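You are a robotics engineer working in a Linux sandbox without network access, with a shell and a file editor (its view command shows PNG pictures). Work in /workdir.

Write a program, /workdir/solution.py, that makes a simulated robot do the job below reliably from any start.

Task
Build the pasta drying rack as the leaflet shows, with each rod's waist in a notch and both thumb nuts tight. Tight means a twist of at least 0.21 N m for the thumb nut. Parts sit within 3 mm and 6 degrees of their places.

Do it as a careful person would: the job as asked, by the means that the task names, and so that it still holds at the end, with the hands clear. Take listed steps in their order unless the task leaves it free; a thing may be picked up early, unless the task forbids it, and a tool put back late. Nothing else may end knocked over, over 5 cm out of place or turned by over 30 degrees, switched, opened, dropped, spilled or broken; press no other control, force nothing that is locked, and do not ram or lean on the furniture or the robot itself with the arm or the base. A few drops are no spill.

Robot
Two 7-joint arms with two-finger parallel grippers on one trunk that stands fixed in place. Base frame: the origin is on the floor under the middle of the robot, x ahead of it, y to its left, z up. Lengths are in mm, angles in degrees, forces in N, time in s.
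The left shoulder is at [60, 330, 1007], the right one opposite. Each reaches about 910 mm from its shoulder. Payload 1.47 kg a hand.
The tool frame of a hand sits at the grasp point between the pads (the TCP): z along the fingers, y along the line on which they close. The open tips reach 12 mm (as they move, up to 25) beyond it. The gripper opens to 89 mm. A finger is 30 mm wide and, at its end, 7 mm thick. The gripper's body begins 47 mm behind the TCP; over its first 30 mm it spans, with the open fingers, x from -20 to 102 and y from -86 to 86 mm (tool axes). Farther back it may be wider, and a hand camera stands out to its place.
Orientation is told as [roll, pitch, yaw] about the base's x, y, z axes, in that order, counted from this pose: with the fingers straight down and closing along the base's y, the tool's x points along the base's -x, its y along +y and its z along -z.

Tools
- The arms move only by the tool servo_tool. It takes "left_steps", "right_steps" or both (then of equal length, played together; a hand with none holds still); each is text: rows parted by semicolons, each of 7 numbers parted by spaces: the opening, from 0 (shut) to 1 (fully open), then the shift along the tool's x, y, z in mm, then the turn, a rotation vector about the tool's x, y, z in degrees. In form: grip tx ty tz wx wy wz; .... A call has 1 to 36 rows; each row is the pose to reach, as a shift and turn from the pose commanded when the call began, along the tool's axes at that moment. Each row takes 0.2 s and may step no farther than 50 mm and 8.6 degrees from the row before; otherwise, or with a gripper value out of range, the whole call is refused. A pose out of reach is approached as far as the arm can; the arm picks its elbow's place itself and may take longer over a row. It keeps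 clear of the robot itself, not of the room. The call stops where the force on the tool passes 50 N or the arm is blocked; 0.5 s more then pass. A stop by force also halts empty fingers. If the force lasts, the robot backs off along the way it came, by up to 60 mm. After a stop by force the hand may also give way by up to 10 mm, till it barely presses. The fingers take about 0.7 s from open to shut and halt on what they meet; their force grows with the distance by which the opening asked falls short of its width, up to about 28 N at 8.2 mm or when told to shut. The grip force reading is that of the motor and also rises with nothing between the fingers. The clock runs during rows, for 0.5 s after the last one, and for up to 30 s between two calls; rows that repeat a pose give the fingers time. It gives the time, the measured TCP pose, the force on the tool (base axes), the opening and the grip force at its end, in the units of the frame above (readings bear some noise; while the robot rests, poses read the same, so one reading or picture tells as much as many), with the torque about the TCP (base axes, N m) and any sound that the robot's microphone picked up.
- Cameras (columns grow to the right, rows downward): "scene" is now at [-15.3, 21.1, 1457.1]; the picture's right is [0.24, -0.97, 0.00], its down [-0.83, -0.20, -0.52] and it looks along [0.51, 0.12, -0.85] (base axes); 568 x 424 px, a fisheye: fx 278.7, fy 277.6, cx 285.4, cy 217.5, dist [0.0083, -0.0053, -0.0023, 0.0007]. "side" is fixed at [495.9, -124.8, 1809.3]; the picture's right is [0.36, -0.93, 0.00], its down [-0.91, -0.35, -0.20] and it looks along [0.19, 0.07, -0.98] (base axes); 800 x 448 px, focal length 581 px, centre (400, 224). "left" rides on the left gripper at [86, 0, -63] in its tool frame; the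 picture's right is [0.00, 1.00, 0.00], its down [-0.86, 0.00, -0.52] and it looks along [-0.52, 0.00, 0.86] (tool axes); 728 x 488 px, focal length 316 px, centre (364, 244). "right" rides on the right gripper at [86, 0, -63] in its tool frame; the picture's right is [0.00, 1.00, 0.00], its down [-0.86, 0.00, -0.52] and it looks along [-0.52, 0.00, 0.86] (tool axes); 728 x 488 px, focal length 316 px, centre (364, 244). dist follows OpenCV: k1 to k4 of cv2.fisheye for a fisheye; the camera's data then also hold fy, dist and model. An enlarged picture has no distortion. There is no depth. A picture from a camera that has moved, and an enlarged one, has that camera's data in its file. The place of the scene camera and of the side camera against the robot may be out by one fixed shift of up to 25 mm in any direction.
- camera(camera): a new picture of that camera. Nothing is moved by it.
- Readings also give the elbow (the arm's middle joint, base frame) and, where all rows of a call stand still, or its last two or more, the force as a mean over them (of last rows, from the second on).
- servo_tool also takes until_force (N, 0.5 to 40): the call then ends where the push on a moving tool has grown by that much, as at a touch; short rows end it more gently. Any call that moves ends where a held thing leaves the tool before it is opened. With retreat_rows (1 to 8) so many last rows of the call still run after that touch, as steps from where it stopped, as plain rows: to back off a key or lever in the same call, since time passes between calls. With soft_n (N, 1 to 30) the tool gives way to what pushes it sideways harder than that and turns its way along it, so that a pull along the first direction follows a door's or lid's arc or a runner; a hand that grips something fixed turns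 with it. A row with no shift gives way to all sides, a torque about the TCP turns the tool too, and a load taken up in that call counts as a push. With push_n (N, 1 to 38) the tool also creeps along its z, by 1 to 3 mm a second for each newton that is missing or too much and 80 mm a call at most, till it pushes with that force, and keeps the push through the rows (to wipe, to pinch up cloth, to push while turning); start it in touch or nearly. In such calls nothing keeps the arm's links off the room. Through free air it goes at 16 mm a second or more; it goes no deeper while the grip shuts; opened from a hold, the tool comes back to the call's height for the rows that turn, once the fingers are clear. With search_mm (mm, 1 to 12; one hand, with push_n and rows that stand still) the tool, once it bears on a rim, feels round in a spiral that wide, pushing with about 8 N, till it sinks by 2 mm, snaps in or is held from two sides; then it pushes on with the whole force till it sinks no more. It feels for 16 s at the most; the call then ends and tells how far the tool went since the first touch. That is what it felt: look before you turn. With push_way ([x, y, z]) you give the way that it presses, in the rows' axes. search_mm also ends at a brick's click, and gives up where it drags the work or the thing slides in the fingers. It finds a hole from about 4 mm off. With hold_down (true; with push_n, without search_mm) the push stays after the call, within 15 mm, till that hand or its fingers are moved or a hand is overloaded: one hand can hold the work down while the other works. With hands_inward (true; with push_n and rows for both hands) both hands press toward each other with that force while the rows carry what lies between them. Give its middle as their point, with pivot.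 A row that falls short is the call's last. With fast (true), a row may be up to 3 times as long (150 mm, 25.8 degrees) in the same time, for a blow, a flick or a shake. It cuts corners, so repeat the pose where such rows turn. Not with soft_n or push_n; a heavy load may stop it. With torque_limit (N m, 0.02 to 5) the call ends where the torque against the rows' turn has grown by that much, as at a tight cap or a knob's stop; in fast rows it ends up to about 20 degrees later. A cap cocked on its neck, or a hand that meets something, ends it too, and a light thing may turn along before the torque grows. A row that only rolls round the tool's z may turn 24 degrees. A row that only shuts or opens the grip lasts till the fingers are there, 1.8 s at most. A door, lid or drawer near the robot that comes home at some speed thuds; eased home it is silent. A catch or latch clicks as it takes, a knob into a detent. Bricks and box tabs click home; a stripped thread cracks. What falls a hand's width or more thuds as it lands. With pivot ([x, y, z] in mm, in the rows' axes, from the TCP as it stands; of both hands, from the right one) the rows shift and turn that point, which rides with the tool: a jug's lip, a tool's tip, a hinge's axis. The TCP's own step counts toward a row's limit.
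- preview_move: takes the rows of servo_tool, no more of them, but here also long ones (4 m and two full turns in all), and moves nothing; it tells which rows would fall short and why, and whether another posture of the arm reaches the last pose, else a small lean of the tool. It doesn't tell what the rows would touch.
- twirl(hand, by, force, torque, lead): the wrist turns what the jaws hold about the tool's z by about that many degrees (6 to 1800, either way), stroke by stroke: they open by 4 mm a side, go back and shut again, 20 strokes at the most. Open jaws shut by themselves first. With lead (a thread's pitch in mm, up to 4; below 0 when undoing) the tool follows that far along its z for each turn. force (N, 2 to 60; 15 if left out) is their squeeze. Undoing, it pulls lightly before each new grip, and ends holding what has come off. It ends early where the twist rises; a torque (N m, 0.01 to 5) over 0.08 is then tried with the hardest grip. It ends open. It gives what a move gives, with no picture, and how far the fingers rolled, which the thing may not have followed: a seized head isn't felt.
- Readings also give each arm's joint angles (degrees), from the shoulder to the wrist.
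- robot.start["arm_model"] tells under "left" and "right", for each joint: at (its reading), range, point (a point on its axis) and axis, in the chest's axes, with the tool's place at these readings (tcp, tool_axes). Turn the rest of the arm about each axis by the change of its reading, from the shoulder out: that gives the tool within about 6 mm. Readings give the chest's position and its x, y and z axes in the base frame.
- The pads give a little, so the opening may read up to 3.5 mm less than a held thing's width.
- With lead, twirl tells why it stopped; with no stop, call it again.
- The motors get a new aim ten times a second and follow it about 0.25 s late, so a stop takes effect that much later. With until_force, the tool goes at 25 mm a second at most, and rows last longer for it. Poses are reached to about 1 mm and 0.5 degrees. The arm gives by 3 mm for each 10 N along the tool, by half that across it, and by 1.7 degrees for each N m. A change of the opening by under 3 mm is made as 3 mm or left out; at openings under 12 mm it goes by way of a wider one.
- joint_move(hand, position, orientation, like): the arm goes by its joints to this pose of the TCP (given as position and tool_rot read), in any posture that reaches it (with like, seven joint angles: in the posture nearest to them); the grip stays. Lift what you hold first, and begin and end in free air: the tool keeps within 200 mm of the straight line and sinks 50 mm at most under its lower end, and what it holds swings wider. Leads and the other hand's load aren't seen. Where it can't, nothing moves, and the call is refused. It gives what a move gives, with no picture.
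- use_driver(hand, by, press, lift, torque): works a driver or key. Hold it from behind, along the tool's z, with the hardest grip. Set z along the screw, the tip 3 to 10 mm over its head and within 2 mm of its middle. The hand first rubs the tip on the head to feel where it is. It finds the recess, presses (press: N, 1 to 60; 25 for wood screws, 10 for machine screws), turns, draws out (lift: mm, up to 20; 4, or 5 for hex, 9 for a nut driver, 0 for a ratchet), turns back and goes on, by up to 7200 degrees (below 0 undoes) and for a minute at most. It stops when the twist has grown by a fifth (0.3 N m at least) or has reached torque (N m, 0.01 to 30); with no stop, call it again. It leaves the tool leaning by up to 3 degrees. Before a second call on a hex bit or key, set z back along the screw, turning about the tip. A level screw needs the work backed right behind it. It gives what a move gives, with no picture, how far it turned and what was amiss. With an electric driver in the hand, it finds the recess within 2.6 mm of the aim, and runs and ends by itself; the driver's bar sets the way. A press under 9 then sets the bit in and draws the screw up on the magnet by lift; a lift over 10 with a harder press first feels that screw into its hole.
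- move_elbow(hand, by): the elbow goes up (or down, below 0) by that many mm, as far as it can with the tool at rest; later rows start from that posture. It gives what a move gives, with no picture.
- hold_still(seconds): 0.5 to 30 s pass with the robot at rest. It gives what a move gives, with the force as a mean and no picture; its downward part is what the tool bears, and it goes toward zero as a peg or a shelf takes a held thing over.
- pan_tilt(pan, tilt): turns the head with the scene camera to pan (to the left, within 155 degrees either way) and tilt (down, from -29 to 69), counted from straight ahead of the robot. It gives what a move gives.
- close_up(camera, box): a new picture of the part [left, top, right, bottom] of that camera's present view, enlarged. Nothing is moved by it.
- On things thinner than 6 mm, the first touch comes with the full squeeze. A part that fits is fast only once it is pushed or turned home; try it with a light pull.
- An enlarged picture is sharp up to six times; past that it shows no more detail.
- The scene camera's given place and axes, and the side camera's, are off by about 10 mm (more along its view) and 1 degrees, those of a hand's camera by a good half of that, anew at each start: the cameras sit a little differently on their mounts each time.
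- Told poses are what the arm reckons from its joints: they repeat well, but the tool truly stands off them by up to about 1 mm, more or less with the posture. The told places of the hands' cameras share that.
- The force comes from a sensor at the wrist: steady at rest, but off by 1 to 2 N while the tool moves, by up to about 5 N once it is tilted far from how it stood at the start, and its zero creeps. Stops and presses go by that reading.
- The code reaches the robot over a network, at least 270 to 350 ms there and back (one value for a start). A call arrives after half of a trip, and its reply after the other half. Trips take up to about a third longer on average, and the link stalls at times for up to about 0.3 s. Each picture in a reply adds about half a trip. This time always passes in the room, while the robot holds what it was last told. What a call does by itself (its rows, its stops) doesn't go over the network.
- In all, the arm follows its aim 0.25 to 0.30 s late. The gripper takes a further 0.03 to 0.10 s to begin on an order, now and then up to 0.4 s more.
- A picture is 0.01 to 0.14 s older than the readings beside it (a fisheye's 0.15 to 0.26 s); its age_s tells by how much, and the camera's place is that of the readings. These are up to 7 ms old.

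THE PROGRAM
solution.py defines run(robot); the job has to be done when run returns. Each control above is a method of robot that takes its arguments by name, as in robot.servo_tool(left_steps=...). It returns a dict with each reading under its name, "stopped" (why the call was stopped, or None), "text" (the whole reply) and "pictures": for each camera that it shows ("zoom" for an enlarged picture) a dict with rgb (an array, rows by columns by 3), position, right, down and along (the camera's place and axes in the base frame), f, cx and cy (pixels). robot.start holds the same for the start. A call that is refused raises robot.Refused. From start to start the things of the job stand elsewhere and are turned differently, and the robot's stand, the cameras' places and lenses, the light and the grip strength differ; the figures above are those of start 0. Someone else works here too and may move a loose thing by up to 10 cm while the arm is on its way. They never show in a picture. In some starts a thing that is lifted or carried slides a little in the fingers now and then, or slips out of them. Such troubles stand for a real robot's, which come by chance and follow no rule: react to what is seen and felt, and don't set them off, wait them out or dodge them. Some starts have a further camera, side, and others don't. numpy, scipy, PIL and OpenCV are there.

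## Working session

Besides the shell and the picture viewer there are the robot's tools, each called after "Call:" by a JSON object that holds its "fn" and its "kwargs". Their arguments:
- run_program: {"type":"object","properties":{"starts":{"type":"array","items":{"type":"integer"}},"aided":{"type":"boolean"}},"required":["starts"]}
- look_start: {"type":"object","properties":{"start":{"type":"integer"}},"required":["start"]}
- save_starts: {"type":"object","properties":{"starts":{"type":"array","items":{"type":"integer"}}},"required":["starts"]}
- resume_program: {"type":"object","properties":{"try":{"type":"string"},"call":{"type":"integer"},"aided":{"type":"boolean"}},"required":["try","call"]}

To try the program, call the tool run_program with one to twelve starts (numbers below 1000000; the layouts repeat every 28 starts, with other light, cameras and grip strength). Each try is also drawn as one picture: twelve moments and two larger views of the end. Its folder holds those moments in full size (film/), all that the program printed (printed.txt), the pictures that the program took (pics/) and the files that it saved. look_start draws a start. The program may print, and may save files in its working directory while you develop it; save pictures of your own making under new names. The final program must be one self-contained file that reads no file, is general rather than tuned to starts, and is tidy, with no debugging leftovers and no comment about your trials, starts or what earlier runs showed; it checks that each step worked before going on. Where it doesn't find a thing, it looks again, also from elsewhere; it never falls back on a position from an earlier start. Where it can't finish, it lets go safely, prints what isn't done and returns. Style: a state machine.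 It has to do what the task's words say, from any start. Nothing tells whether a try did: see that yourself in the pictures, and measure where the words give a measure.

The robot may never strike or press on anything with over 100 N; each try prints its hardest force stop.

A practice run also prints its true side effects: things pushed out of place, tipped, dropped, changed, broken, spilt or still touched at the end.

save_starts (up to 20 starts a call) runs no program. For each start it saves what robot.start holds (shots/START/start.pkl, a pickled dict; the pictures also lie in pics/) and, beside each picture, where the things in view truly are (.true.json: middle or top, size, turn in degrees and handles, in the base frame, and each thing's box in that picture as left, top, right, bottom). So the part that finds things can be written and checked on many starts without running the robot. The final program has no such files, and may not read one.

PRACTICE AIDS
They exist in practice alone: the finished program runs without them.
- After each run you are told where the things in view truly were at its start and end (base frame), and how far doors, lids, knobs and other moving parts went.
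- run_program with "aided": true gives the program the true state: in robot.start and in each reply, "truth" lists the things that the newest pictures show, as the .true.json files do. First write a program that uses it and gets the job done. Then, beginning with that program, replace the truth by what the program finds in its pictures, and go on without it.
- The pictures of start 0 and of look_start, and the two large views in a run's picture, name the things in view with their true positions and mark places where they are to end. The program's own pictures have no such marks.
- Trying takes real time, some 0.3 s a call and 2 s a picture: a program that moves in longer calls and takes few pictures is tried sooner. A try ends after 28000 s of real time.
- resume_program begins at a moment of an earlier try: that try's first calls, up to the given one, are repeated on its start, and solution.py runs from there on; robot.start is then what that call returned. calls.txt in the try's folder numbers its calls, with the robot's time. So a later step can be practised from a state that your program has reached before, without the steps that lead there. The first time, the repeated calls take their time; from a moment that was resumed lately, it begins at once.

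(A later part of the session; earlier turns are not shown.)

```bash
cd /workdir && ls -la . src old runs && wc -l src/*.py
```

```text
.:
total 192
drwxr-xr-x  9 agent agent  4096 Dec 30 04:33 .
drwxr-xr-x 22 root  root   4096 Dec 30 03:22 ..
-rw-r--r--  1 agent agent 77673 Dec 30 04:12 ba.pkl
-rw-r--r--  1 agent agent  1586 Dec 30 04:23 dev.py
-rw-r--r--  1 agent agent  4196 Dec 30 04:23 dev_core.py
-rw-r--r--  1 agent agent   512 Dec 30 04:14 fing_lines.npy
-rw-r--r--  1 agent agent   625 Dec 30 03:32 mont.py
drwxr-xr-x  2 agent agent  4096 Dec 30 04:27 old
drwxr-xr-x  2 agent agent  4096 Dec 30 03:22 pics
drwxr-xr-x 13 agent agent  4096 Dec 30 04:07 runs
drwxr-xr-x 30 agent agent  4096 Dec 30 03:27 shots
-rw-r--r--  1 agent agent  5395 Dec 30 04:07 solution.py
drwxr-xr-x  2 agent agent  4096 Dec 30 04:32 src
drwxr-xr-x  3 agent agent  4096 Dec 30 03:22 start0
-rw-r--r--  1 agent agent  1394 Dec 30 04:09 t1.py
-rw-r--r--  1 agent agent  1051 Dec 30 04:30 t10.py
-rw-r--r--  1 agent agent   454 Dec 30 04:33 t11.py
-rw-r--r--  1 agent agent  2913 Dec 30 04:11 t2.py
-rw-r--r--  1 agent agent   606 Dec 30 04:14 t3.py
-rw-r--r--  1 agent agent  3108 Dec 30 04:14 t4.py
-rw-r--r--  1 agent agent   681 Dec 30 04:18 t5.py
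-rw-r--r--  1 agent agent  1136 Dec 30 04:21 t6.py
-rw-r--r--  1 agent agent  1025 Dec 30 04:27 t7.py
-rw-r--r--  1 agent agent   567 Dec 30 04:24 t8.py
-rw-r--r--  1 agent agent  1211 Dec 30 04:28 t9.py
-rw-r--r--  1 agent agent   654 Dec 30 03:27 tab.py
drwxr-xr-x  2 agent agent  4096 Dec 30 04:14 v

old:
total 44
drwxr-xr-x 2 agent agent 4096 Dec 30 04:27 .
drwxr-xr-x 9 agent agent 4096 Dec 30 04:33 ..
-rw-r--r-- 1 agent agent 1465 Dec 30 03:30 e1.py
-rw-r--r-- 1 agent agent 2200 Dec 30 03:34 e2.py
-rw-r--r-- 1 agent agent 2534 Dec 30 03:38 e3.py
-rw-r--r-- 1 agent agent 3165 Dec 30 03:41 e4.py
-rw-r--r-- 1 agent agent 4336 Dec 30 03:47 e5.py
-rw-r--r-- 1 agent agent 1601 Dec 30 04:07 e6.py
-rw-r--r-- 1 agent agent 1420 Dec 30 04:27 refine_mount.py
-rw-r--r-- 1 agent agent 3794 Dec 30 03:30 x_lib.py

runs:
total 52
drwxr-xr-x 13 agent agent 4096 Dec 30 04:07 .
drwxr-xr-x  9 agent agent 4096 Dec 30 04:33 ..
drwxr-xr-x  4 agent agent 4096 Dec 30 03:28 003_start4
drwxr-xr-x  4 agent agent 4096 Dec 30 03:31 004_start0
drwxr-xr-x  4 agent agent 4096 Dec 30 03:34 005_start0
drwxr-xr-x  4 agent agent 4096 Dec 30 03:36 006_start0
drwxr-xr-x  4 agent agent 4096 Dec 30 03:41 007_start0
drwxr-xr-x  4 agent agent 4096 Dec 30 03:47 008_start0
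drwxr-xr-x  4 agent agent 4096 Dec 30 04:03 009_start0
drwxr-xr-x  4 agent agent 4096 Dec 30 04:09 010_start18
drwxr-xr-x  4 agent agent 4096 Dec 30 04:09 010_start2
drwxr-xr-x  4 agent agent 4096 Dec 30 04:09 010_start4
drwxr-xr-x  4 agent agent 4096 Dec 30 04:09 010_start8

src:
total 84
drwxr-xr-x 2 agent agent  4096 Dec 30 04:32 .
drwxr-xr-x 9 agent agent  4096 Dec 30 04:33 ..
-rw-r--r-- 1 agent agent  5794 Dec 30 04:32 a_geometry.py
-rw-r--r-- 1 agent agent  8039 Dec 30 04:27 b_shapes.py
-rw-r--r-- 1 agent agent 15030 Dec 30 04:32 c_vision.py
-rw-r--r-- 1 agent agent  9321 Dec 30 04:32 d_world.py
-rw-r--r-- 1 agent agent 17682 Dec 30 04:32 e_arm.py
-rw-r--r-- 1 agent agent  2700 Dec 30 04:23 old_a.py
-rw-r--r-- 1 agent agent  5086 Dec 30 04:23 old_b.py
  168 src/a_geometry.py
  182 src/b_shapes.py
  288 src/c_vision.py
  184 src/d_world.py
  358 src/e_arm.py
   97 src/old_a.py
  113 src/old_b.py
 1390 total
```

```bash
cd /workdir && cat src/a_geometry.py src/b_shapes.py
```

```text
"""Builds the pasta drying rack: posts, beam, rods, clamp rail and thumb nuts, in the leaflet's order.

The hands' cameras find the parts by fitting their known edges to the pictures. A planner picks a hand,
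a grasp and a free path for each part, and sets a part down anew where no grasp leads to its place.
A state machine runs the steps, checks each one, and surveys the table again after any setback.
Lengths are in mm, angles in degrees, and poses are 4x4 matrices in the robot's base frame.
"""

from itertools import islice, product

import cv2
import numpy as np
from scipy.spatial.transform import Rotation

X, Y, Z = np.eye(3)
SAME = np.eye(4)


class Setback(Exception):
    """A step did not work."""


# ================================================================ geometry

def length(vectors):
    return np.linalg.norm(vectors, axis=-1)


def dot(a, b):
    return np.sum(a * b, axis=-1)


def unit(vectors):
    return vectors / np.maximum(length(vectors), 1e-9)[..., None]


def across(vectors, axes):
    """The direction of each vector once its share along the axis is taken away."""
    return unit(vectors - dot(vectors, axes)[..., None] * axes)


def angle_between(a, b):
    return np.degrees(np.arccos(np.clip(dot(unit(a), unit(b)), -1, 1)))


def bearing(vectors):
    return np.degrees(np.arctan2(vectors[..., 1], vectors[..., 0]))


def wrap(degrees, period=360.0):
    return (degrees + period / 2) % period - period / 2


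def ramp(value, zero, one):
    return np.clip((value - zero) / (one - zero), 0, 1)


def shift(vectors):
    poses = np.tile(SAME, np.shape(vectors)[:-1] + (1, 1))
    poses[..., :3, 3] = vectors
    return poses


def spin(vectors):
    """The poses of rotation vectors."""
    poses = np.tile(SAME, np.shape(vectors)[:-1] + (1, 1))
    turns = Rotation.from_rotvec(np.reshape(vectors, (-1, 3)), degrees=True)
    poses[..., :3, :3] = turns.as_matrix().reshape(poses[..., :3, :3].shape)
    return poses


def turn(axis, degrees):
    return spin(np.multiply.outer(degrees, axis))


def rotation_vector(poses):
    return Rotation.from_matrix(poses[..., :3, :3]).as_rotvec(degrees=True)


def frame(x, z, origin=(0, 0, 0)):
    """The pose with this x axis, and with its z axis as near to the given one as can be."""
    x = unit(np.asarray(x, float))
    z = across(np.asarray(z, float), x)
    pose = shift(origin)
    pose[:3, :3] = np.stack([x, np.cross(z, x), z], 1)
    return pose


def inverse(poses):
    return np.linalg.inv(poses)


def place(poses):
    return poses[..., :3, 3]


def axis(poses, index):
    return poses[..., :3, index]


def carry(pose, points):
    return points @ pose[:3, :3].T + pose[:3, 3]


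class Boxes:
    """A set of boxes, by the poses of their middles and their half sizes."""

    FAR = 40.0

    def __init__(self, poses=(), halves=()):
        self.poses, self.halves = np.reshape(poses, (-1, 4, 4)), np.reshape(halves, (-1, 3))

    @staticmethod
    def spanning(*spans):
        """Boxes from their ranges along x, y and z."""
        spans = np.array(spans, float)
        return Boxes(shift(spans.mean(2)), np.abs(np.diff(spans)) / 2)

    def __add__(self, other):
        return Boxes(np.concatenate([self.poses, other.poses]), np.concatenate([self.halves, other.halves]))

    def at(self, poses):
        """A copy of the set at each of the poses."""
        poses = np.reshape(poses, (-1, 1, 4, 4))
        return Boxes(poses @ self.poses, np.tile(self.halves, (len(poses), 1)))

    def grown(self, margin):
        return Boxes(self.poses, self.halves + margin)

    def corners(self):
        signs = np.array(list(product((-1, 1), repeat=3)))
        local = signs * self.halves[:, None]
        return np.einsum("nij,nkj->nki", self.poses[:, :3, :3], local) + place(self.poses)[:, None]

    def extents(self):
        return np.einsum("nij,nj->ni", np.abs(self.poses[:, :3, :3]), self.halves)

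    def gaps(self, other):
        """Each box's gap to another set, by separating axes: below zero where they overlap, FAR at most."""
        apart = np.abs(place(self.poses)[:, None] - place(other.poses)) - self.extents()[:, None] - other.extents()
        i, j = np.nonzero(apart.max(2) < self.FAR)
        back = self.poses[i, :3, :3].transpose(0, 2, 1)
        r = back @ other.poses[j, :3, :3]
        t = np.einsum("nij,nj->ni", back, place(other.poses)[j] - place(self.poses)[i])
        size, a, b = np.abs(r), self.halves[i], other.halves[j]
        one, two = [1, 2, 0], [2, 0, 1]
        own_faces = np.abs(t) - a - np.einsum("nij,nj->ni", size, b)
        other_faces = np.abs(np.einsum("nij,ni->nj", r, t)) - b - np.einsum("nij,ni->nj", size, a)
        edges = (np.abs(t[:, two, None] * r[:, one] - t[:, one, None] * r[:, two])
                 - a[:, one, None] * size[:, two] - a[:, two, None] * size[:, one]
                 - b[:, None, one] * size[:, :, two] - b[:, None, two] * size[:, :, one] - 1e-3)
        edges /= np.sqrt(np.maximum(1 - r ** 2, 1e-12))
        gaps = np.full(len(self.poses), self.FAR)
        np.minimum.at(gaps, i, np.hstack([own_faces, other_faces, edges.reshape(-1, 9), apart[i, j]]).max(1))
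        return gaps

    def gap(self, other):
        return self.gaps(other).min()

    def hide(self, eye, points):
        """Which of the points these boxes hide from the eye."""
        turns = self.poses[:, :3, :3]
        start = np.einsum("nji,nj->ni", turns, eye - place(self.poses))[:, None]
        rays = (points - eye) @ turns
        rays[np.abs(rays) < 1e-6] = 1e-6
        first, second = (-self.halves[:, None] - start) / rays, (self.halves[:, None] - start) / rays
        enter, leave = np.minimum(first, second).max(2), np.maximum(first, second).min(2)
        return ((enter < leave) & (leave > 0) & (enter < 1)).any(0)


# ================================================================ the shapes of things

TABLE_TOP = 740.0
STUD_OFFSET = 118.0     # from the rack's middle to a mortise, a stud or a hole
MORTISE_HALF = 11.55
MORTISE_DEPTH = 22.0
STUD_TIP = 142.5        # from the middle of a post's wood
NOTCHES = 27.0 * (np.arange(8) - 3.5)

# An edge is a set of samples. Each is a row of its point, its tangent, the normals of its two faces,
# and 1 if the edge is sharp or 0 if it shows only as an outline.


def line_edge(start, end, normal_a, normal_b, sharp=1, spacing=3.0):
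    start, end = np.array(start, float), np.array(end, float)
    count = max(2, int(length(end - start) / spacing))
    points = start + np.outer((np.arange(count) + 0.5) / count, end - start)
    return np.hstack([points, np.tile(np.r_[unit(end - start), unit(normal_a), unit(normal_b), sharp], (count, 1))])


def rectangle_edges(x_range, y_range, z, face=1, wall=1, trim=1.0, spacing=3.0):
    """The rim of a level rectangle: face is -1 for an underside, wall is -1 for an opening."""
    (x0, x1), (y0, y1) = x_range, y_range
    edges = []
    for sign, x, y in ((-1, x0, y0), (1, x1, y1)):
        edges.append(line_edge((x0 + trim, y, z), (x1 - trim, y, z), face * Z, wall * sign * Y, 1, spacing))
        edges.append(line_edge((x, y0 + trim, z), (x, y1 - trim, z), face * Z, wall * sign * X, 1, spacing / 2))
    return edges


def spokes(along, count, phase=0.0):
    return turn(along, (np.arange(count) + phase) * 360 / count)[:, :3, :3] @ np.roll(along, 1)


def ring_edge(centre, facing, radius, wall=1, count=24):
    """The rim of a disc, or with wall -1 of a hole."""
    out = spokes(facing, count)
    return np.hstack([centre + radius * out, np.cross(facing, out), np.tile(facing, (count, 1)), wall * out,
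                      np.ones((count, 1))])


def cylinder_edges(along, span, radius, spacing=3.0, sides=36):
    return [line_edge(span[0] * along + radius * out, span[1] * along + radius * out, before, after, 0, spacing)
            for out, before, after in zip(*(spokes(along, sides, phase) for phase in (0, -0.5, 0.5)))]


class Shape:
    """A kind of thing. Its x axis runs along it; the z axis of a nut, beam or rail points up in the rack."""

    def __init__(self, name, material, half, edges, extra=(), symmetries=(SAME,)):
        self.name, self.material, self.half = name, material, np.array(half, float)
        self.edges = np.vstack(edges)
        self.boxes = Boxes.spanning([(-h, h) for h in half], *extra)
        self.symmetries = np.reshape(symmetries, (-1, 4, 4))
        steps = [np.linspace(-0.6 * h, 0.6 * h, 3 + int(h / 10)) for h in half[:2]]
        self.core = np.array([(x, y, 0) for x, y in product(*steps)])


def base_shape():
    edges = rectangle_edges((-140, 140), (-75, 75), 14, trim=20, spacing=5)
    for x in (-STUD_OFFSET, STUD_OFFSET):
        edges += rectangle_edges((x - MORTISE_HALF, x + MORTISE_HALF), (-MORTISE_HALF, MORTISE_HALF), 14,
                                 wall=-1, trim=2, spacing=2)
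    return Shape("base", "dark", (140, 75, 14), edges)


def board_shape(name, ridges, y_range, top):
    edges = rectangle_edges((-155, 155), (-130, 130), 6, trim=12, spacing=8)
    return Shape(name, "board", (155, 130, 6), edges, [((x - 5, x + 5), y_range, (6, top)) for x in ridges])


def post_shape():
    edges = []
    for a, b in ((Y, Z), (Z, -Y), (-Y, -Z), (-Z, Y)):
        edges.append(line_edge(11 * (a + b) - 98 * X, 11 * (a + b) + 101 * X, a, b))
        edges.append(line_edge(11 * a - 9 * b + 102.5 * X, 11 * a + 9 * b + 102.5 * X, a, X, spacing=1.5))
        edges.append(line_edge(11 * a - 8 * b - 100.5 * X, 11 * a + 8 * b - 100.5 * X, a, a - X, spacing=2))
        edges.append(line_edge(9 * a - 8 * b - 102.5 * X, 9 * a + 8 * b - 102.5 * X, a - X, -X, spacing=2))
    stud = ((102.5, STUD_TIP), (-3, 3), (-3, 3))
    return Shape("post", "light", (102.5, 11, 11), edges, [stud], turn(X, np.arange(4) * 90))


def hole_edges(half_height):
    return [ring_edge(x * X + half_height * up, up, 3.7, -1) for x in (-STUD_OFFSET, STUD_OFFSET) for up in (Z, -Z)]


def beam_shape():
    edges = rectangle_edges((-133, 133), (-15, 15), -10, face=-1) + hole_edges(10)
    for start, end in zip(np.r_[-133, NOTCHES + 6.0], np.r_[NOTCHES - 6.0, 133]):
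        edges += rectangle_edges((start, end), (-15, 15), 10, trim=1.5)
    return Shape("beam", "dark", (133, 15, 10), edges, symmetries=turn(Z, [0, 180]))


def rail_shape():
    edges = hole_edges(6)
    for face in (1, -1):
        edges += rectangle_edges((-133, 133), (-13, 13), 6 * face, face)
    return Shape("rail", "dark", (133, 13, 6), edges, symmetries=turn(Z, [[0], [180]]) @ turn(X, [0, 180]))


def rod_shape():
    edges = cylinder_edges(X, (-15, 15), 4.0)
    for way in (X, -X):
        edges += cylinder_edges(way, (19, 117), 6.0, spacing=4)
        edges += [ring_edge(120 * way, way, 5.0), ring_edge(17.5 * way, -way, 6.0)]
    return Shape("rod", "light", (120, 6, 6), edges,
                 symmetries=turn(Z, [[0], [180]]) @ turn(X, np.arange(-40, 41, 10)))


def nut_shape():
    """The origin is the middle of the knurl; the collar is below it."""
    edges = cylinder_edges(Z, (-5.5, 5.5), 13.7, spacing=1.5) + cylinder_edges(Z, (-9.5, -6.5), 8.0, spacing=1.5)
    edges += [ring_edge(6 * Z, Z, 13.5, count=48), ring_edge(-6 * Z, -Z, 13.5, count=48),
              ring_edge(-10 * Z, -Z, 8.0), ring_edge(6 * Z, Z, 3.2, -1), ring_edge(-10 * Z, -Z, 3.2, -1)]
    collar = ((-8, 8), (-8, 8), (-10, -6))
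    return Shape("nut", "brass", (14, 14, 6), edges, [collar], turn(Z, np.arange(24) * 15))


BASE, POST, BEAM, RAIL, ROD, NUT = base_shape(), post_shape(), beam_shape(), rail_shape(), rod_shape(), nut_shape()
FRAME_BOARD = board_shape("frame board", (-75, 55), (-82, 125), 14)
ROD_BOARD = board_shape("rod board", (-85, 85), (-129, 129), 22)


class Thing:
    def __init__(self, shape, pose):
        self.shape, self.pose = shape, pose

    def boxes(self):
        return self.shape.boxes.at(self.pose)


def boxes_of(things):
    return sum((thing.boxes() for thing in things), Boxes())


# ================================================================ the gripper's shape

FULL_OPENING = 88.7
FINGER_HALF = 16.0
CAMERA_MOUNT = shift((86, 0, -63)) @ frame(Y, (-0.5173, 0, 0.8558))


def fingertip(opening):
    """How far the fingertips reach beyond the TCP."""
    return np.sqrt(55.0 ** 2 - (opening / 2 - 8.9) ** 2) - 30.0


def finger_boxes(opening):
    y, z = opening / 2, fingertip(opening)
    pieces = ((FINGER_HALF, 0, 7, 38, 0), (9, 7, 14, 40, 15), (19, 3, 30, 75, 39))
    return Boxes.spanning(*[((-half, half), (side * (y + inner), side * (y + outer)), (z - back, z - front))
                            for half, inner, outer, back, front in pieces for side in (-1, 1)])


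def body_boxes(opening):
    links = max(opening / 2 + 42, 60)
    return Boxes.spanning(((-20, 20), (-links, links), (-100, -47)),
                          ((-40, 40), (-45, 45), (-170, -80)),
                          ((-58, -40), (-18, 18), (-130, -80)),
                          ((-47, 47), (-47, 47), (-250, -170)))


CAMERA_BOX = Boxes.spanning(((40, 104), (-25, 25), (-115, -45)))


def open_fingers_shape():
    """The outline of the open fingers as their camera sees it, in the tool frame."""
    lines = (((16.4, -51.1, -6.9), (16.6, -50.88, 5.98)), ((8.54, -57.96, -24.41), (8.65, -57.75, -4.56)),
             ((15.99, -50.39, 8.97), (15.49, -46.57, 9.46)), ((9.86, -44.38, 9.86), (-10.3, -44.33, 9.73)),
             ((-14.09, -44.32, 5.53), (-14.09, -44.29, -24.3)))
    edges = []
    for line, side in product(lines, (1, -1)):
        start, end = np.array(line) * (1, side, 1)
        eye = across(place(CAMERA_MOUNT) - start, unit(end - start))
        out = side * np.cross(eye, unit(end - start))
        edges.append(line_edge(start, end, out + eye, out - eye, 0, length(end - start) / 12))
    return Shape("fingers", "black", (16, 58, 12), edges)


OPEN_FINGERS = open_fingers_shape()
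```

```bash
cd /workdir && cat src/c_vision.py
```

```text
# ================================================================ vision

def sample(image, pixels, smooth=cv2.INTER_LINEAR):
    pixels = pixels.astype(np.float32)
    return cv2.remap(image, pixels[..., 0], pixels[..., 1], smooth, borderMode=cv2.BORDER_REPLICATE)


def table_colour(pictures):
    """The colour that a camera gives the grey table top, which serves as its white."""
    pixels = np.vstack([picture["rgb"][:300:4, ::4].reshape(-1, 3) for picture in pictures]).astype(float)
    level = pixels.mean(1)
    return np.median(pixels[(level > np.percentile(level, 55)) & (np.ptp(pixels, axis=1) < 0.3 * level)], 0)


class View:
    """A picture, the pose that it was taken from, and the material that each pixel shows."""

    def __init__(self, picture, pose, white, in_the_way=Boxes()):
        self.pose, self.in_the_way = pose, in_the_way
        self.focal, self.centre = picture["f"], np.array([picture["cx"], picture["cy"]]) - 0.5
        self.image = cv2.GaussianBlur(picture["rgb"].astype(np.float32), (0, 0), 0.7)
        shade = (self.image / white).astype(np.float32)
        red, green, blue = np.moveaxis(np.log(shade + 0.04), 2, 0)
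        level, warmth = shade.mean(2), red - blue
        hue = (green - blue) / np.maximum(warmth, 1e-3)
        grey = ramp(np.abs(warmth), 0.14, 0.07)
        self.materials = {
            "dark": ramp(warmth, 0.1, 0.22) * ramp(hue, 0.47, 0.37),
            "light": ramp(warmth, 0.15, 0.3) * ramp(hue, 0.35, 0.45) * ramp(hue, 0.72, 0.62),
            "brass": ramp(warmth, 0.12, 0.25) * ramp(hue, 0.44, 0.56),
            "board": ramp(warmth, -0.06, -0.14) * ramp(warmth, -0.7, -0.5),
            "table": grey * ramp(level, 0.3, 0.45),
            "black": ramp(level, 0.62, 0.48) * ramp(warmth, 0.45, 0.25),
        }

    def local(self, points):
        return (points - place(self.pose)) @ self.pose[:3, :3]

    def project(self, points):
        local = self.local(points)
        return self.centre + self.focal * local[..., :2] / np.maximum(local[..., 2:], 1.0)

    def within(self, points):
        pixels = self.project(points)
        return (self.local(points)[..., 2] > 10) & np.all((pixels > 3) & (pixels < 2 * self.size() - 3), axis=-1)

    def size(self):
        return np.array(self.image.shape[1::-1]) / 2

    def sees(self, points, others):
        seen = self.within(points)
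        seen[seen] = ~(self.in_the_way + others.grown(-0.8)).hide(place(self.pose), points[seen])
        return seen

    def covered(self, boxes):
        """The pixels that some boxes cover."""
        mask = np.zeros(self.image.shape[:2], np.float32)
        for corners in boxes.corners():
            if (self.local(corners)[:, 2] > 5).all():
                cv2.fillConvexPoly(mask, cv2.convexHull(self.project(corners).round().astype(np.int32)), 1.0)
        return mask


class EdgeEvidence:
    """For each sample of a thing's edges that a view can see: the picture's edges near it, and how well they suit."""

    def __init__(self, view, shape, pose, others, reach):
        points = carry(pose, shape.edges[:, :3])
        tangent, face_a, face_b = (shape.edges[:, i:i + 3] @ pose[:3, :3].T for i in (3, 6, 9))
        eye = place(view.pose) - points
        front_a, front_b = dot(eye, face_a) > 0, dot(eye, face_b) > 0
        outline = front_a != front_b
        shown = outline | (front_a & (shape.edges[:, 12] > 0))
        shown[shown] = view.sees(points[shown], others)
        self.count = int(shown.sum())
        if not self.count:
            return
        self.points, tangent, face_a, face_b, outline, front_a = (
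            column[shown] for column in (points, tangent, face_a, face_b, outline, front_a))

        # The normal in the picture points off the thing at an outline, and off the upper face at an inner edge.
        a_first = (face_a[:, 2] >= face_b[:, 2])[:, None]
        inner = across(np.where(a_first, face_b, face_a), np.where(a_first, face_a, face_b))
        outward = np.where(outline[:, None], face_a + face_b, inner)
        self.pixels = view.project(self.points)
        normal = unit(view.project(self.points + 0.1 * tangent) - self.pixels) @ ((0, 1), (-1, 0))
        normal *= np.sign(dot(view.project(self.points + 0.1 * outward) - self.pixels, normal))[:, None]
        local = view.local(self.points)
        slope = np.c_[normal, -dot(normal, local[:, :2]) / local[:, 2]] * view.focal / local[:, 2:]
        self.slopes = slope @ view.pose[:3, :3].T

        self.reach = float(np.clip(reach * view.focal / np.median(local[:, 2]), 2.5, 40))
        steps = np.arange(-self.reach - 3, self.reach + 3.1, 0.5)
        profile = self.pixels[:, None] + steps[:, None] * normal[:, None]
        colour = sample(view.image, profile, cv2.INTER_CUBIC)
        material = sample(view.materials[shape.material], profile)
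        change = length(colour[:, 2:] - colour[:, :-2])
        before, here, after = change[:, 3:-5], change[:, 4:-4], change[:, 5:-3]
        self.offsets = steps[5:-5] + 0.25 * (after - before) / np.maximum(2 * here - before - after, 1e-3)
        brighter = colour[:, 1:-9].sum(2) > colour[:, 9:-1].sum(2)
        sense = np.where(outline[:, None], 1 - 0.6 * material[:, 9:-1], np.where(brighter, 1.0, 0.4))
        peak = (here > before) & (here >= after)
        self.strengths = peak * here ** 2 / (here ** 2 + 10.0 ** 2) * (0.05 + 0.95 * material[:, 1:-9]) * sense

    def slopes_in(self, basis):
        """How many pixels each sample moves for each mm and degree along and about the axes of basis."""
        turning = np.radians(np.cross(self.points - place(basis), self.slopes))
        return np.hstack([self.slopes @ basis[:3, :3], turning @ basis[:3, :3]])

    def pull(self, moved, spread):
        """Where the edges near each sample draw it once it has moved so far, and how surely."""
        weights = self.strengths * np.exp(-0.5 * ((self.offsets - moved[:, None]) / spread) ** 2)
        total = weights.sum(1)
        return dot(weights, self.offsets) / (total + 1e-9), total / (total + 0.15)


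def settle(evidence, slopes, freedom, so_far):
    """The step of the unknowns that best lays the samples on edges, trusting nearer edges more and more."""
    stiffness = np.diag(1 / np.array(freedom, float) ** 2)
    share = min(1.0, 10 * len(freedom) / max(sum(e.count for e in evidence), 1))
    step = np.zeros(len(freedom))
    for narrowed in np.linspace(0, 1, 8):
        matrix, vector = stiffness.copy(), -stiffness @ so_far
        for e, slope in zip(evidence, slopes):
            spread = (e.reach / 2) ** (1 - narrowed) * 0.6 ** narrowed
            aim, sureness = e.pull(slope @ step, spread)
            weighted = slope.T * sureness * share / min(spread, 2.0) ** 2
            matrix += weighted @ slope
            vector += weighted @ aim
        step = np.linalg.solve(matrix, vector)
    return step


def nudge(basis, amounts):
    """The move of so much shift and turn along and about the axes of basis."""
    return basis @ shift(amounts[:3]) @ spin(amounts[3:]) @ inverse(basis)


def fit(views, things, freedom, others=Boxes(), reach=8.0, basis=None):
    """The move that lays the things' edges, all together, on those in the views.

    freedom tells how far the move may go along and about the axes of basis, reach how far off an edge may be.
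    """
    basis = shift(np.mean([place(thing.pose) for thing in things], 0)) if basis is None else basis
    total = np.zeros(6)
    for radius in (reach, reach / 3, 0, 0):
        move = nudge(basis, total)
        evidence = [EdgeEvidence(view, thing.shape, move @ thing.pose,
                                 others + boxes_of(t for t in things if t is not thing).at(move), radius)
                    for view in views for thing in things]
        evidence = [e for e in evidence if e.count]
        total += settle(evidence, [e.slopes_in(basis) for e in evidence], freedom, total)
    return nudge(basis, total)


def likeness(views, thing, others=Boxes()):
    """How well the views show the thing at its pose, from 0 to 1, by its edges and its material."""
    support, cover = [], []
    core = carry(thing.pose, thing.shape.core)
    for view in views:
        evidence = EdgeEvidence(view, thing.shape, thing.pose, others, 0)
        if evidence.count:
            support += list(evidence.pull(np.zeros(evidence.count), 0.9)[1])
        seen = core[view.sees(core, others)]
        if len(seen):
            cover += list(sample(view.materials[thing.shape.material], view.project(seen)[None])[0])
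    if len(support) < 12:
        return 0.0
    return float(np.mean(support) / 0.85 * (ramp(np.mean(cover), 0.1, 0.6) if cover else 1))


def camera_mount(pictures, white):
    """Where a camera truly sits on its hand, from the outline of the open fingers: what is dark in every picture."""
    view = View(dict(pictures[0], rgb=np.max([picture["rgb"] for picture in pictures], 0)), CAMERA_MOUNT, white)
    black = cv2.GaussianBlur(view.materials["black"], (0, 0), 3)
    points, out = OPEN_FINGERS.edges[::2, :3], unit(OPEN_FINGERS.edges[::2, 6:9] + OPEN_FINGERS.edges[::2, 9:12])
    offsets = np.array(list(product(np.arange(-18, 18.1, 1.5), repeat=3)))[:, None]
    inside, outside = (sample(black, view.project(points + way * out + offsets)).mean(1) for way in (-1.5, 1.5))
    fingers = Thing(OPEN_FINGERS, shift(offsets[np.argmax(inside - outside), 0]))
    for reach in (3.0, 1.0):
        fingers.pose = fit([view], [fingers], (10, 10, 10, 1, 1, 1), reach=reach, basis=CAMERA_MOUNT) @ fingers.pose
    evidence = EdgeEvidence(view, OPEN_FINGERS, fingers.pose, Boxes(), 0)
    if evidence.pull(np.zeros(evidence.count), 0.9)[1].mean() < 0.5:
        raise Setback("a camera does not show its fingers clearly")
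    return inverse(fingers.pose) @ CAMERA_MOUNT


class Chart:
    """The table as seen from straight above, put together from several views."""

    CELL = 2.0
    POINTS = np.stack(np.meshgrid(np.arange(420, 1000, CELL), np.arange(-1000, 650, CELL), [0.0], indexing="ij"),
                      -1)[:, :, 0]

    def __init__(self, views):
        self.views = views

    def layer(self, material, height, known=Boxes()):
        """How much each cell at that height looks like the material, and whether any view shows the cell."""
        points = self.POINTS + height * Z
        total, weight = np.zeros(points.shape[:2], np.float32), np.zeros(points.shape[:2], np.float32)
        for view in self.views:
            pixels = view.project(points)
            hidden = view.covered(view.in_the_way + known)
            hidden[-60:] = 1
            shown = view.within(points) * (1 - sample(hidden, pixels)) * unit(place(view.pose) - points)[..., 2] ** 4
            total += shown * sample(view.materials[material], pixels)
            weight += shown
        return total / np.maximum(weight, 1e-6), weight > 1e-3

    def candidates(self, shape, height, known, region, count):
        """The level poses, best first, at which the shape's material fills its outline and ends there."""
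        value, shown = self.layer(shape.material, height, known)
        value = np.where(shown, value, 0.3).astype(np.float32)
        span = int((np.hypot(*shape.half[:2]) + 12) / self.CELL)
        grid = np.stack(np.meshgrid(*[np.arange(-span, span + 1) * self.CELL] * 2, indexing="ij"), -1)
        best, best_yaw = np.full(value.shape, -1, np.float32), np.zeros(value.shape)
        for yaw in [0] if shape is NUT else np.arange(-90, 90, 3.0 if shape.half[1] < 50 else 5.0):
            along, aside = np.moveaxis(np.abs(grid @ turn(Z, yaw)[:2, :2]) - shape.half[:2], 2, 0)
            beyond = length(grid) - 13 if shape is NUT else np.maximum(along, aside)
            inside, around = ramp(beyond, 1, -1), ramp(beyond, 2, 4) * ramp(beyond, 11, 9)
            score = cv2.filter2D(value, -1, (inside / inside.sum() - 0.8 * around / around.sum()).astype(np.float32))
            best_yaw[score > best] = yaw
            best = np.maximum(best, score)
        peaks = np.argwhere((best == cv2.dilate(best, np.ones((9, 9)))) & (best > 0.3) & region)
        poses = []
        for i, j in sorted(peaks, key=lambda cell: -best[tuple(cell)]):
            pose = shift(self.POINTS[i, j] + height * Z) @ turn(Z, best_yaw[i, j])
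            if not any((np.abs(place(inverse(other) @ pose)[:2]) < shape.half[:2] + 2).all() for other in poses):
                poses.append(pose)
        return poses[:count]


def levelled(pose, limit):
    """The pose with its axes set truly level and upright, if they are that near to it; else None."""
    nearest = np.argmax(np.abs(pose[2, :3]))
    up = axis(pose, nearest) * np.sign(pose[2, nearest])
    tilt = angle_between(up, Z)
    if tilt > limit:
        return None
    return nudge(shift(place(pose)), np.r_[0, 0, 0, unit(np.cross(up, Z)) * tilt]) @ pose


def tidied(shape, pose):
    """The same pose of a round thing, turned about its own axis so that its y axis is level."""
    if shape is ROD:
        return frame(axis(pose, 0), Z if abs(pose[2, 0]) < 0.99 else X, place(pose))
    if shape is NUT:
        up = axis(pose, 2)
        return frame(across(Z if abs(up[2]) < 0.999 else X, up), up, place(pose))
    return pose


def locate(views, thing, others, reach=10.0):
    """Fits a thing at rest to the views, level if it nearly is, and tells how well it shows."""
    tilt = 15 if thing.shape is NUT else 4
    pose = fit(views, [thing], (reach, reach, reach, tilt, tilt, tilt), others, reach) @ thing.pose
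    thing.pose = tidied(thing.shape, pose)
    level = levelled(thing.pose, 8.0 if thing.shape is NUT else 1.5)
    if level is not None:
        thing.pose = level
        thing.pose = tidied(thing.shape, fit(views, [thing], (2, 2, 2, .001, .001, 2), others, 1.5) @ level)
    return likeness(views, thing, others)


def stud_contrast(views, pose):
    """How much the line on which a post at this pose has its stud stands out from both its sides."""
    points = carry(pose, np.array([[(x, y, 0) for y in (-6, -1.5, 0, 1.5, 6)] for x in range(110, 140, 3)]))
    contrasts = [0.0]
    for view in views:
        if view.sees(points.reshape(-1, 3), Boxes()).all():
            colours = sample(view.image, view.project(points))
            from_sides = np.minimum(length(colours - colours[:, :1]), length(colours - colours[:, -1:]))
            contrasts.append(np.median(from_sides.max(1)))
    return sum(contrasts) / len(contrasts)


def locate_nut(views, nut, others):
    """Fits a nut in each way that it may lie, keeps the best and tells how well that shows."""
    nut.pose = shift(place(nut.pose))
    middle = fit(views, [nut], (10, 10, 6, .001, .001, .001), others, 10) @ nut.pose
    ways = [SAME, turn(Y, 180)] + [turn(Z, yaw) @ turn(Y, tilt) for tilt in (35, 90, 145) for yaw in range(0, 360, 60)]
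    trials = [Thing(NUT, middle @ way) for way in ways]
    scores = [locate(views, trial, others, 6.0) for trial in trials]
    nut.pose = trials[np.argmax(scores)].pose
    return max(scores)
```

```bash
cd /workdir && cat src/d_world.py
```

```text
# ================================================================ what is known of the table and the rack

SURE = 0.5      # the likeness from which a thing counts as seen
ORDER = (POST, BEAM, ROD, RAIL, NUT)
FURNITURE = Boxes.spanning(((470, 1300), (-1100, 800), (0, TABLE_TOP)),        # the table
                           ((935, 1300), (-1100, 800), (TABLE_TOP, 1000)),     # the leaflet at its back
                           ((-200, 150), (-450, 450), (0, 950)),               # the robot's trunk
                           ((-120, 80), (-110, 110), (950, 1560)))             # its head


class Slot:
    """A place in the rack. Its side, or notch, counts along the base toward the robot's left."""

    def __init__(self, shape, offset=0.0):
        self.shape, self.offset, self.thing, self.tight = shape, offset, None, False

    def __str__(self):
        if self.shape is ROD:
            return f"rod {int(np.argmin(np.abs(NOTCHES - self.offset))) + 1}"
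        return {-1: "right ", 0: "", 1: "left "}[np.sign(self.offset)] + self.shape.name

    def done(self):
        return self.thing is not None and (self.tight or self.shape is not NUT)


class World:
    def __init__(self):
        self.base, self.boards, self.loose = None, [], []
        self.slots = ([Slot(POST, STUD_OFFSET), Slot(POST, -STUD_OFFSET), Slot(BEAM)]
                      + [Slot(ROD, offset) for offset in NOTCHES]
                      + [Slot(RAIL), Slot(NUT, -STUD_OFFSET), Slot(NUT, STUD_OFFSET)])
        self.outline = self.room = None

    def built(self, *shapes):
        return [slot.thing for slot in self.slots if slot.thing and (not shapes or slot.shape in shapes)]

    def rack(self):
        return [self.base] + self.built() if self.base else []

    def things(self):
        return self.rack() + self.boards + self.loose

    def others(self, *but):
        return boxes_of(thing for thing in self.things() if thing not in but)

    def obstacles(self, *but):
        return FURNITURE + self.others(*but)

    def open_slots(self):
        """The slots of the leaflet's step that is due."""
        left = [slot for slot in self.slots if not slot.done()]
        return [slot for slot in left if slot.shape is left[0].shape]

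    def missing(self, shape):
        """How many parts of a shape are neither in the rack nor known to lie somewhere."""
        wanted = sum(slot.shape is shape for slot in self.slots)
        return wanted - sum(thing.shape is shape for thing in self.things())

    def stud_tip(self, offset):
        post = next(slot.thing for slot in self.slots if slot.shape is POST and slot.offset == offset)
        return carry(post.pose, STUD_TIP * X)

    def seat(self, slot):
        """Where a slot's part belongs, going by the parts that bear it."""
        if slot.shape is POST:
            return self.base.pose @ frame(Z, X, (slot.offset, 0, BASE.half[2] - MORTISE_DEPTH + POST.half[0]))
        if slot.shape is ROD:
            return self.built(BEAM)[0].pose @ frame(Y, Z, (slot.offset, 0, 5))
        left, right = self.stud_tip(STUD_OFFSET), self.stud_tip(-STUD_OFFSET)
        middle = (left + right) / 2 if slot.shape is not NUT else self.stud_tip(slot.offset)
        below_tips = {BEAM: 30.0, RAIL: 14.0, NUT: -2.0}[slot.shape]
        return frame((left - right) * (1, 1, 0), Z, middle - below_tips * Z)

    def misfit(self, slot, pose):
        """How far a part at this pose is from its seat, in mm and degrees."""
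        seat = self.seat(slot)
        own = 2 if slot.shape is NUT else 0
        angle = angle_between(axis(pose, own), axis(seat, own))
        return float(length(place(pose) - place(seat))), float(angle)

    def move_rack(self, move):
        for thing in self.rack():
            thing.pose = move @ thing.pose

    # ---- reading a survey

    def read_table(self, chart):
        """The outline of the table top."""
        grey, _ = chart.layer("table", TABLE_TOP)
        grey = cv2.morphologyEx((grey > 0.6).astype(np.uint8), cv2.MORPH_OPEN, np.ones((5, 5)))
        count, labels, stats, _ = cv2.connectedComponentsWithStats(grey)
        patches = [label for label in range(1, count) if stats[label, cv2.CC_STAT_AREA] > 4000]
        if not patches:
            raise Setback("the table is not in view")
        self.outline = np.zeros_like(grey)
        cv2.fillConvexPoly(self.outline, cv2.convexHull(cv2.findNonZero(np.isin(labels, patches).astype(np.uint8))), 1)

    def read_room(self, chart):
        """How far each spot of the table is from its edge and from things that are no part of the job."""
        grey, shown = chart.layer("table", TABLE_TOP, self.others().grown(8))
        foreign = cv2.morphologyEx(((grey < 0.3) & shown).astype(np.uint8), cv2.MORPH_OPEN, np.ones((11, 11)))
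        free = np.pad((self.outline > foreign).astype(np.uint8), 1)
        self.room = cv2.distanceTransform(free, cv2.DIST_L2, 5)[1:-1, 1:-1] * Chart.CELL

    def room_at(self, points):
        cells = (points[..., :2] - Chart.POINTS[0, 0, :2]) / Chart.CELL
        return sample(self.room, cells.reshape(1, -1, 2)[..., ::-1]).reshape(points.shape[:-1])

    def find(self, chart, shape, count, heights):
        """Up to so many things of a shape that the chart shows and that are not yet known."""
        region = cv2.dilate(self.outline, np.ones((15, 15))) > 0
        found = []
        for height in heights:
            if len(found) == count:
                break
            known, trials = self.others() + boxes_of(found), []
            in_the_way = self.others(self.base, *self.boards) + boxes_of(found)
            for pose in chart.candidates(shape, height, in_the_way, region, count + 3):
                if shape is POST:
                    pose = max((pose, pose @ turn(Z, 180)), key=lambda p: stud_contrast(chart.views, p))
                ways = turn(X, [0, 90, 180, 270]) if shape is BEAM else [SAME]
                for way in ways:
                    thing = Thing(shape, pose @ way)
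                    trials.append(((locate_nut if shape is NUT else locate)(chart.views, thing, known), thing))
            for score, thing in sorted(trials, key=lambda trial: -trial[0]):
                apart = thing.boxes().gap(FURNITURE + self.others(*self.boards) + boxes_of(found)) > -5
                if score > SURE and apart and len(found) < count:
                    found.append(thing)
        return found

    def read_rack(self, chart):
        """Finds the base, and keeps of the rack what is still in its place on it."""
        views, before = chart.views, self.base
        if before:
            self.move_rack(fit(views, self.rack(), (10, 10, .5, .01, .01, 3), reach=10))
        if not before or likeness(views, before, self.others(before)) < SURE:
            self.base = None
            found = self.find(chart, BASE, 1, [TABLE_TOP + 2 * BASE.half[2] - 4])
            self.base = before
            if not found:
                raise Setback("the base is not in view")
            pose = found[0].pose @ turn(Z, 0 if found[0].pose[1, 0] > 0 else 180)
            self.base = before or Thing(BASE, pose)
            self.move_rack(pose @ inverse(self.base.pose))
        for slot in reversed(self.slots):
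            borne = self.built(*ORDER[ORDER.index(slot.shape) + 1:]) if slot.shape in (POST, BEAM) else ()
            if slot.thing and not borne and not slot.tight and not self.holds(slot, views):
                slot.thing = None

    def holds(self, slot, views):
        """Whether the views show a slot's part in its seat. Its pose is taken from them if so."""
        trial = Thing(slot.shape, slot.thing.pose)
        others = self.others(slot.thing)
        trial.pose = tidied(trial.shape, fit(views, [trial], (3, 3, 3, 2, 2, 2), others, 4) @ trial.pose)
        distance, angle = self.misfit(slot, trial.pose)
        if likeness(views, trial, others) < SURE * 0.7 or distance > 2.8 or angle > 4:
            return False
        slot.thing.pose = trial.pose
        return True

    def read(self, views):
        """Takes stock of the rack, the boards and all loose parts."""
        chart, former = Chart(views), self.boards
        self.boards, self.loose = [], []
        if self.outline is None:
            self.read_table(chart)
        self.read_rack(chart)
        heights = [TABLE_TOP + above for above in (32, 12)] + [place(t.pose)[2] + 18 for t in self.built(BEAM)]
        for shape in (BEAM, RAIL, POST, ROD):
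            self.loose += self.find(chart, shape, self.missing(shape), heights)
        self.read_boards(chart, former)
        self.loose += self.find(chart, NUT, self.missing(NUT), [TABLE_TOP + 18] + heights)
        self.read_room(chart)

    def read_boards(self, chart, former):
        boards = self.find(chart, FRAME_BOARD, 2, [TABLE_TOP + 8])
        marks = [t for t in former if t.shape is ROD_BOARD] or [t for t in self.loose if t.shape is ROD]
        for board in boards:
            board.pose = frame(axis(board.pose, 0) * (1, 1, 0), Z, place(board.pose) * (1, 1, 0) + (TABLE_TOP + 6) * Z)
            if marks and np.median([length(place(mark.pose) - place(board.pose)) for mark in marks]) < 200:
                board.shape = ROD_BOARD
        self.boards = boards + [old for old in former if all(old.shape is not new.shape for new in boards)]
```

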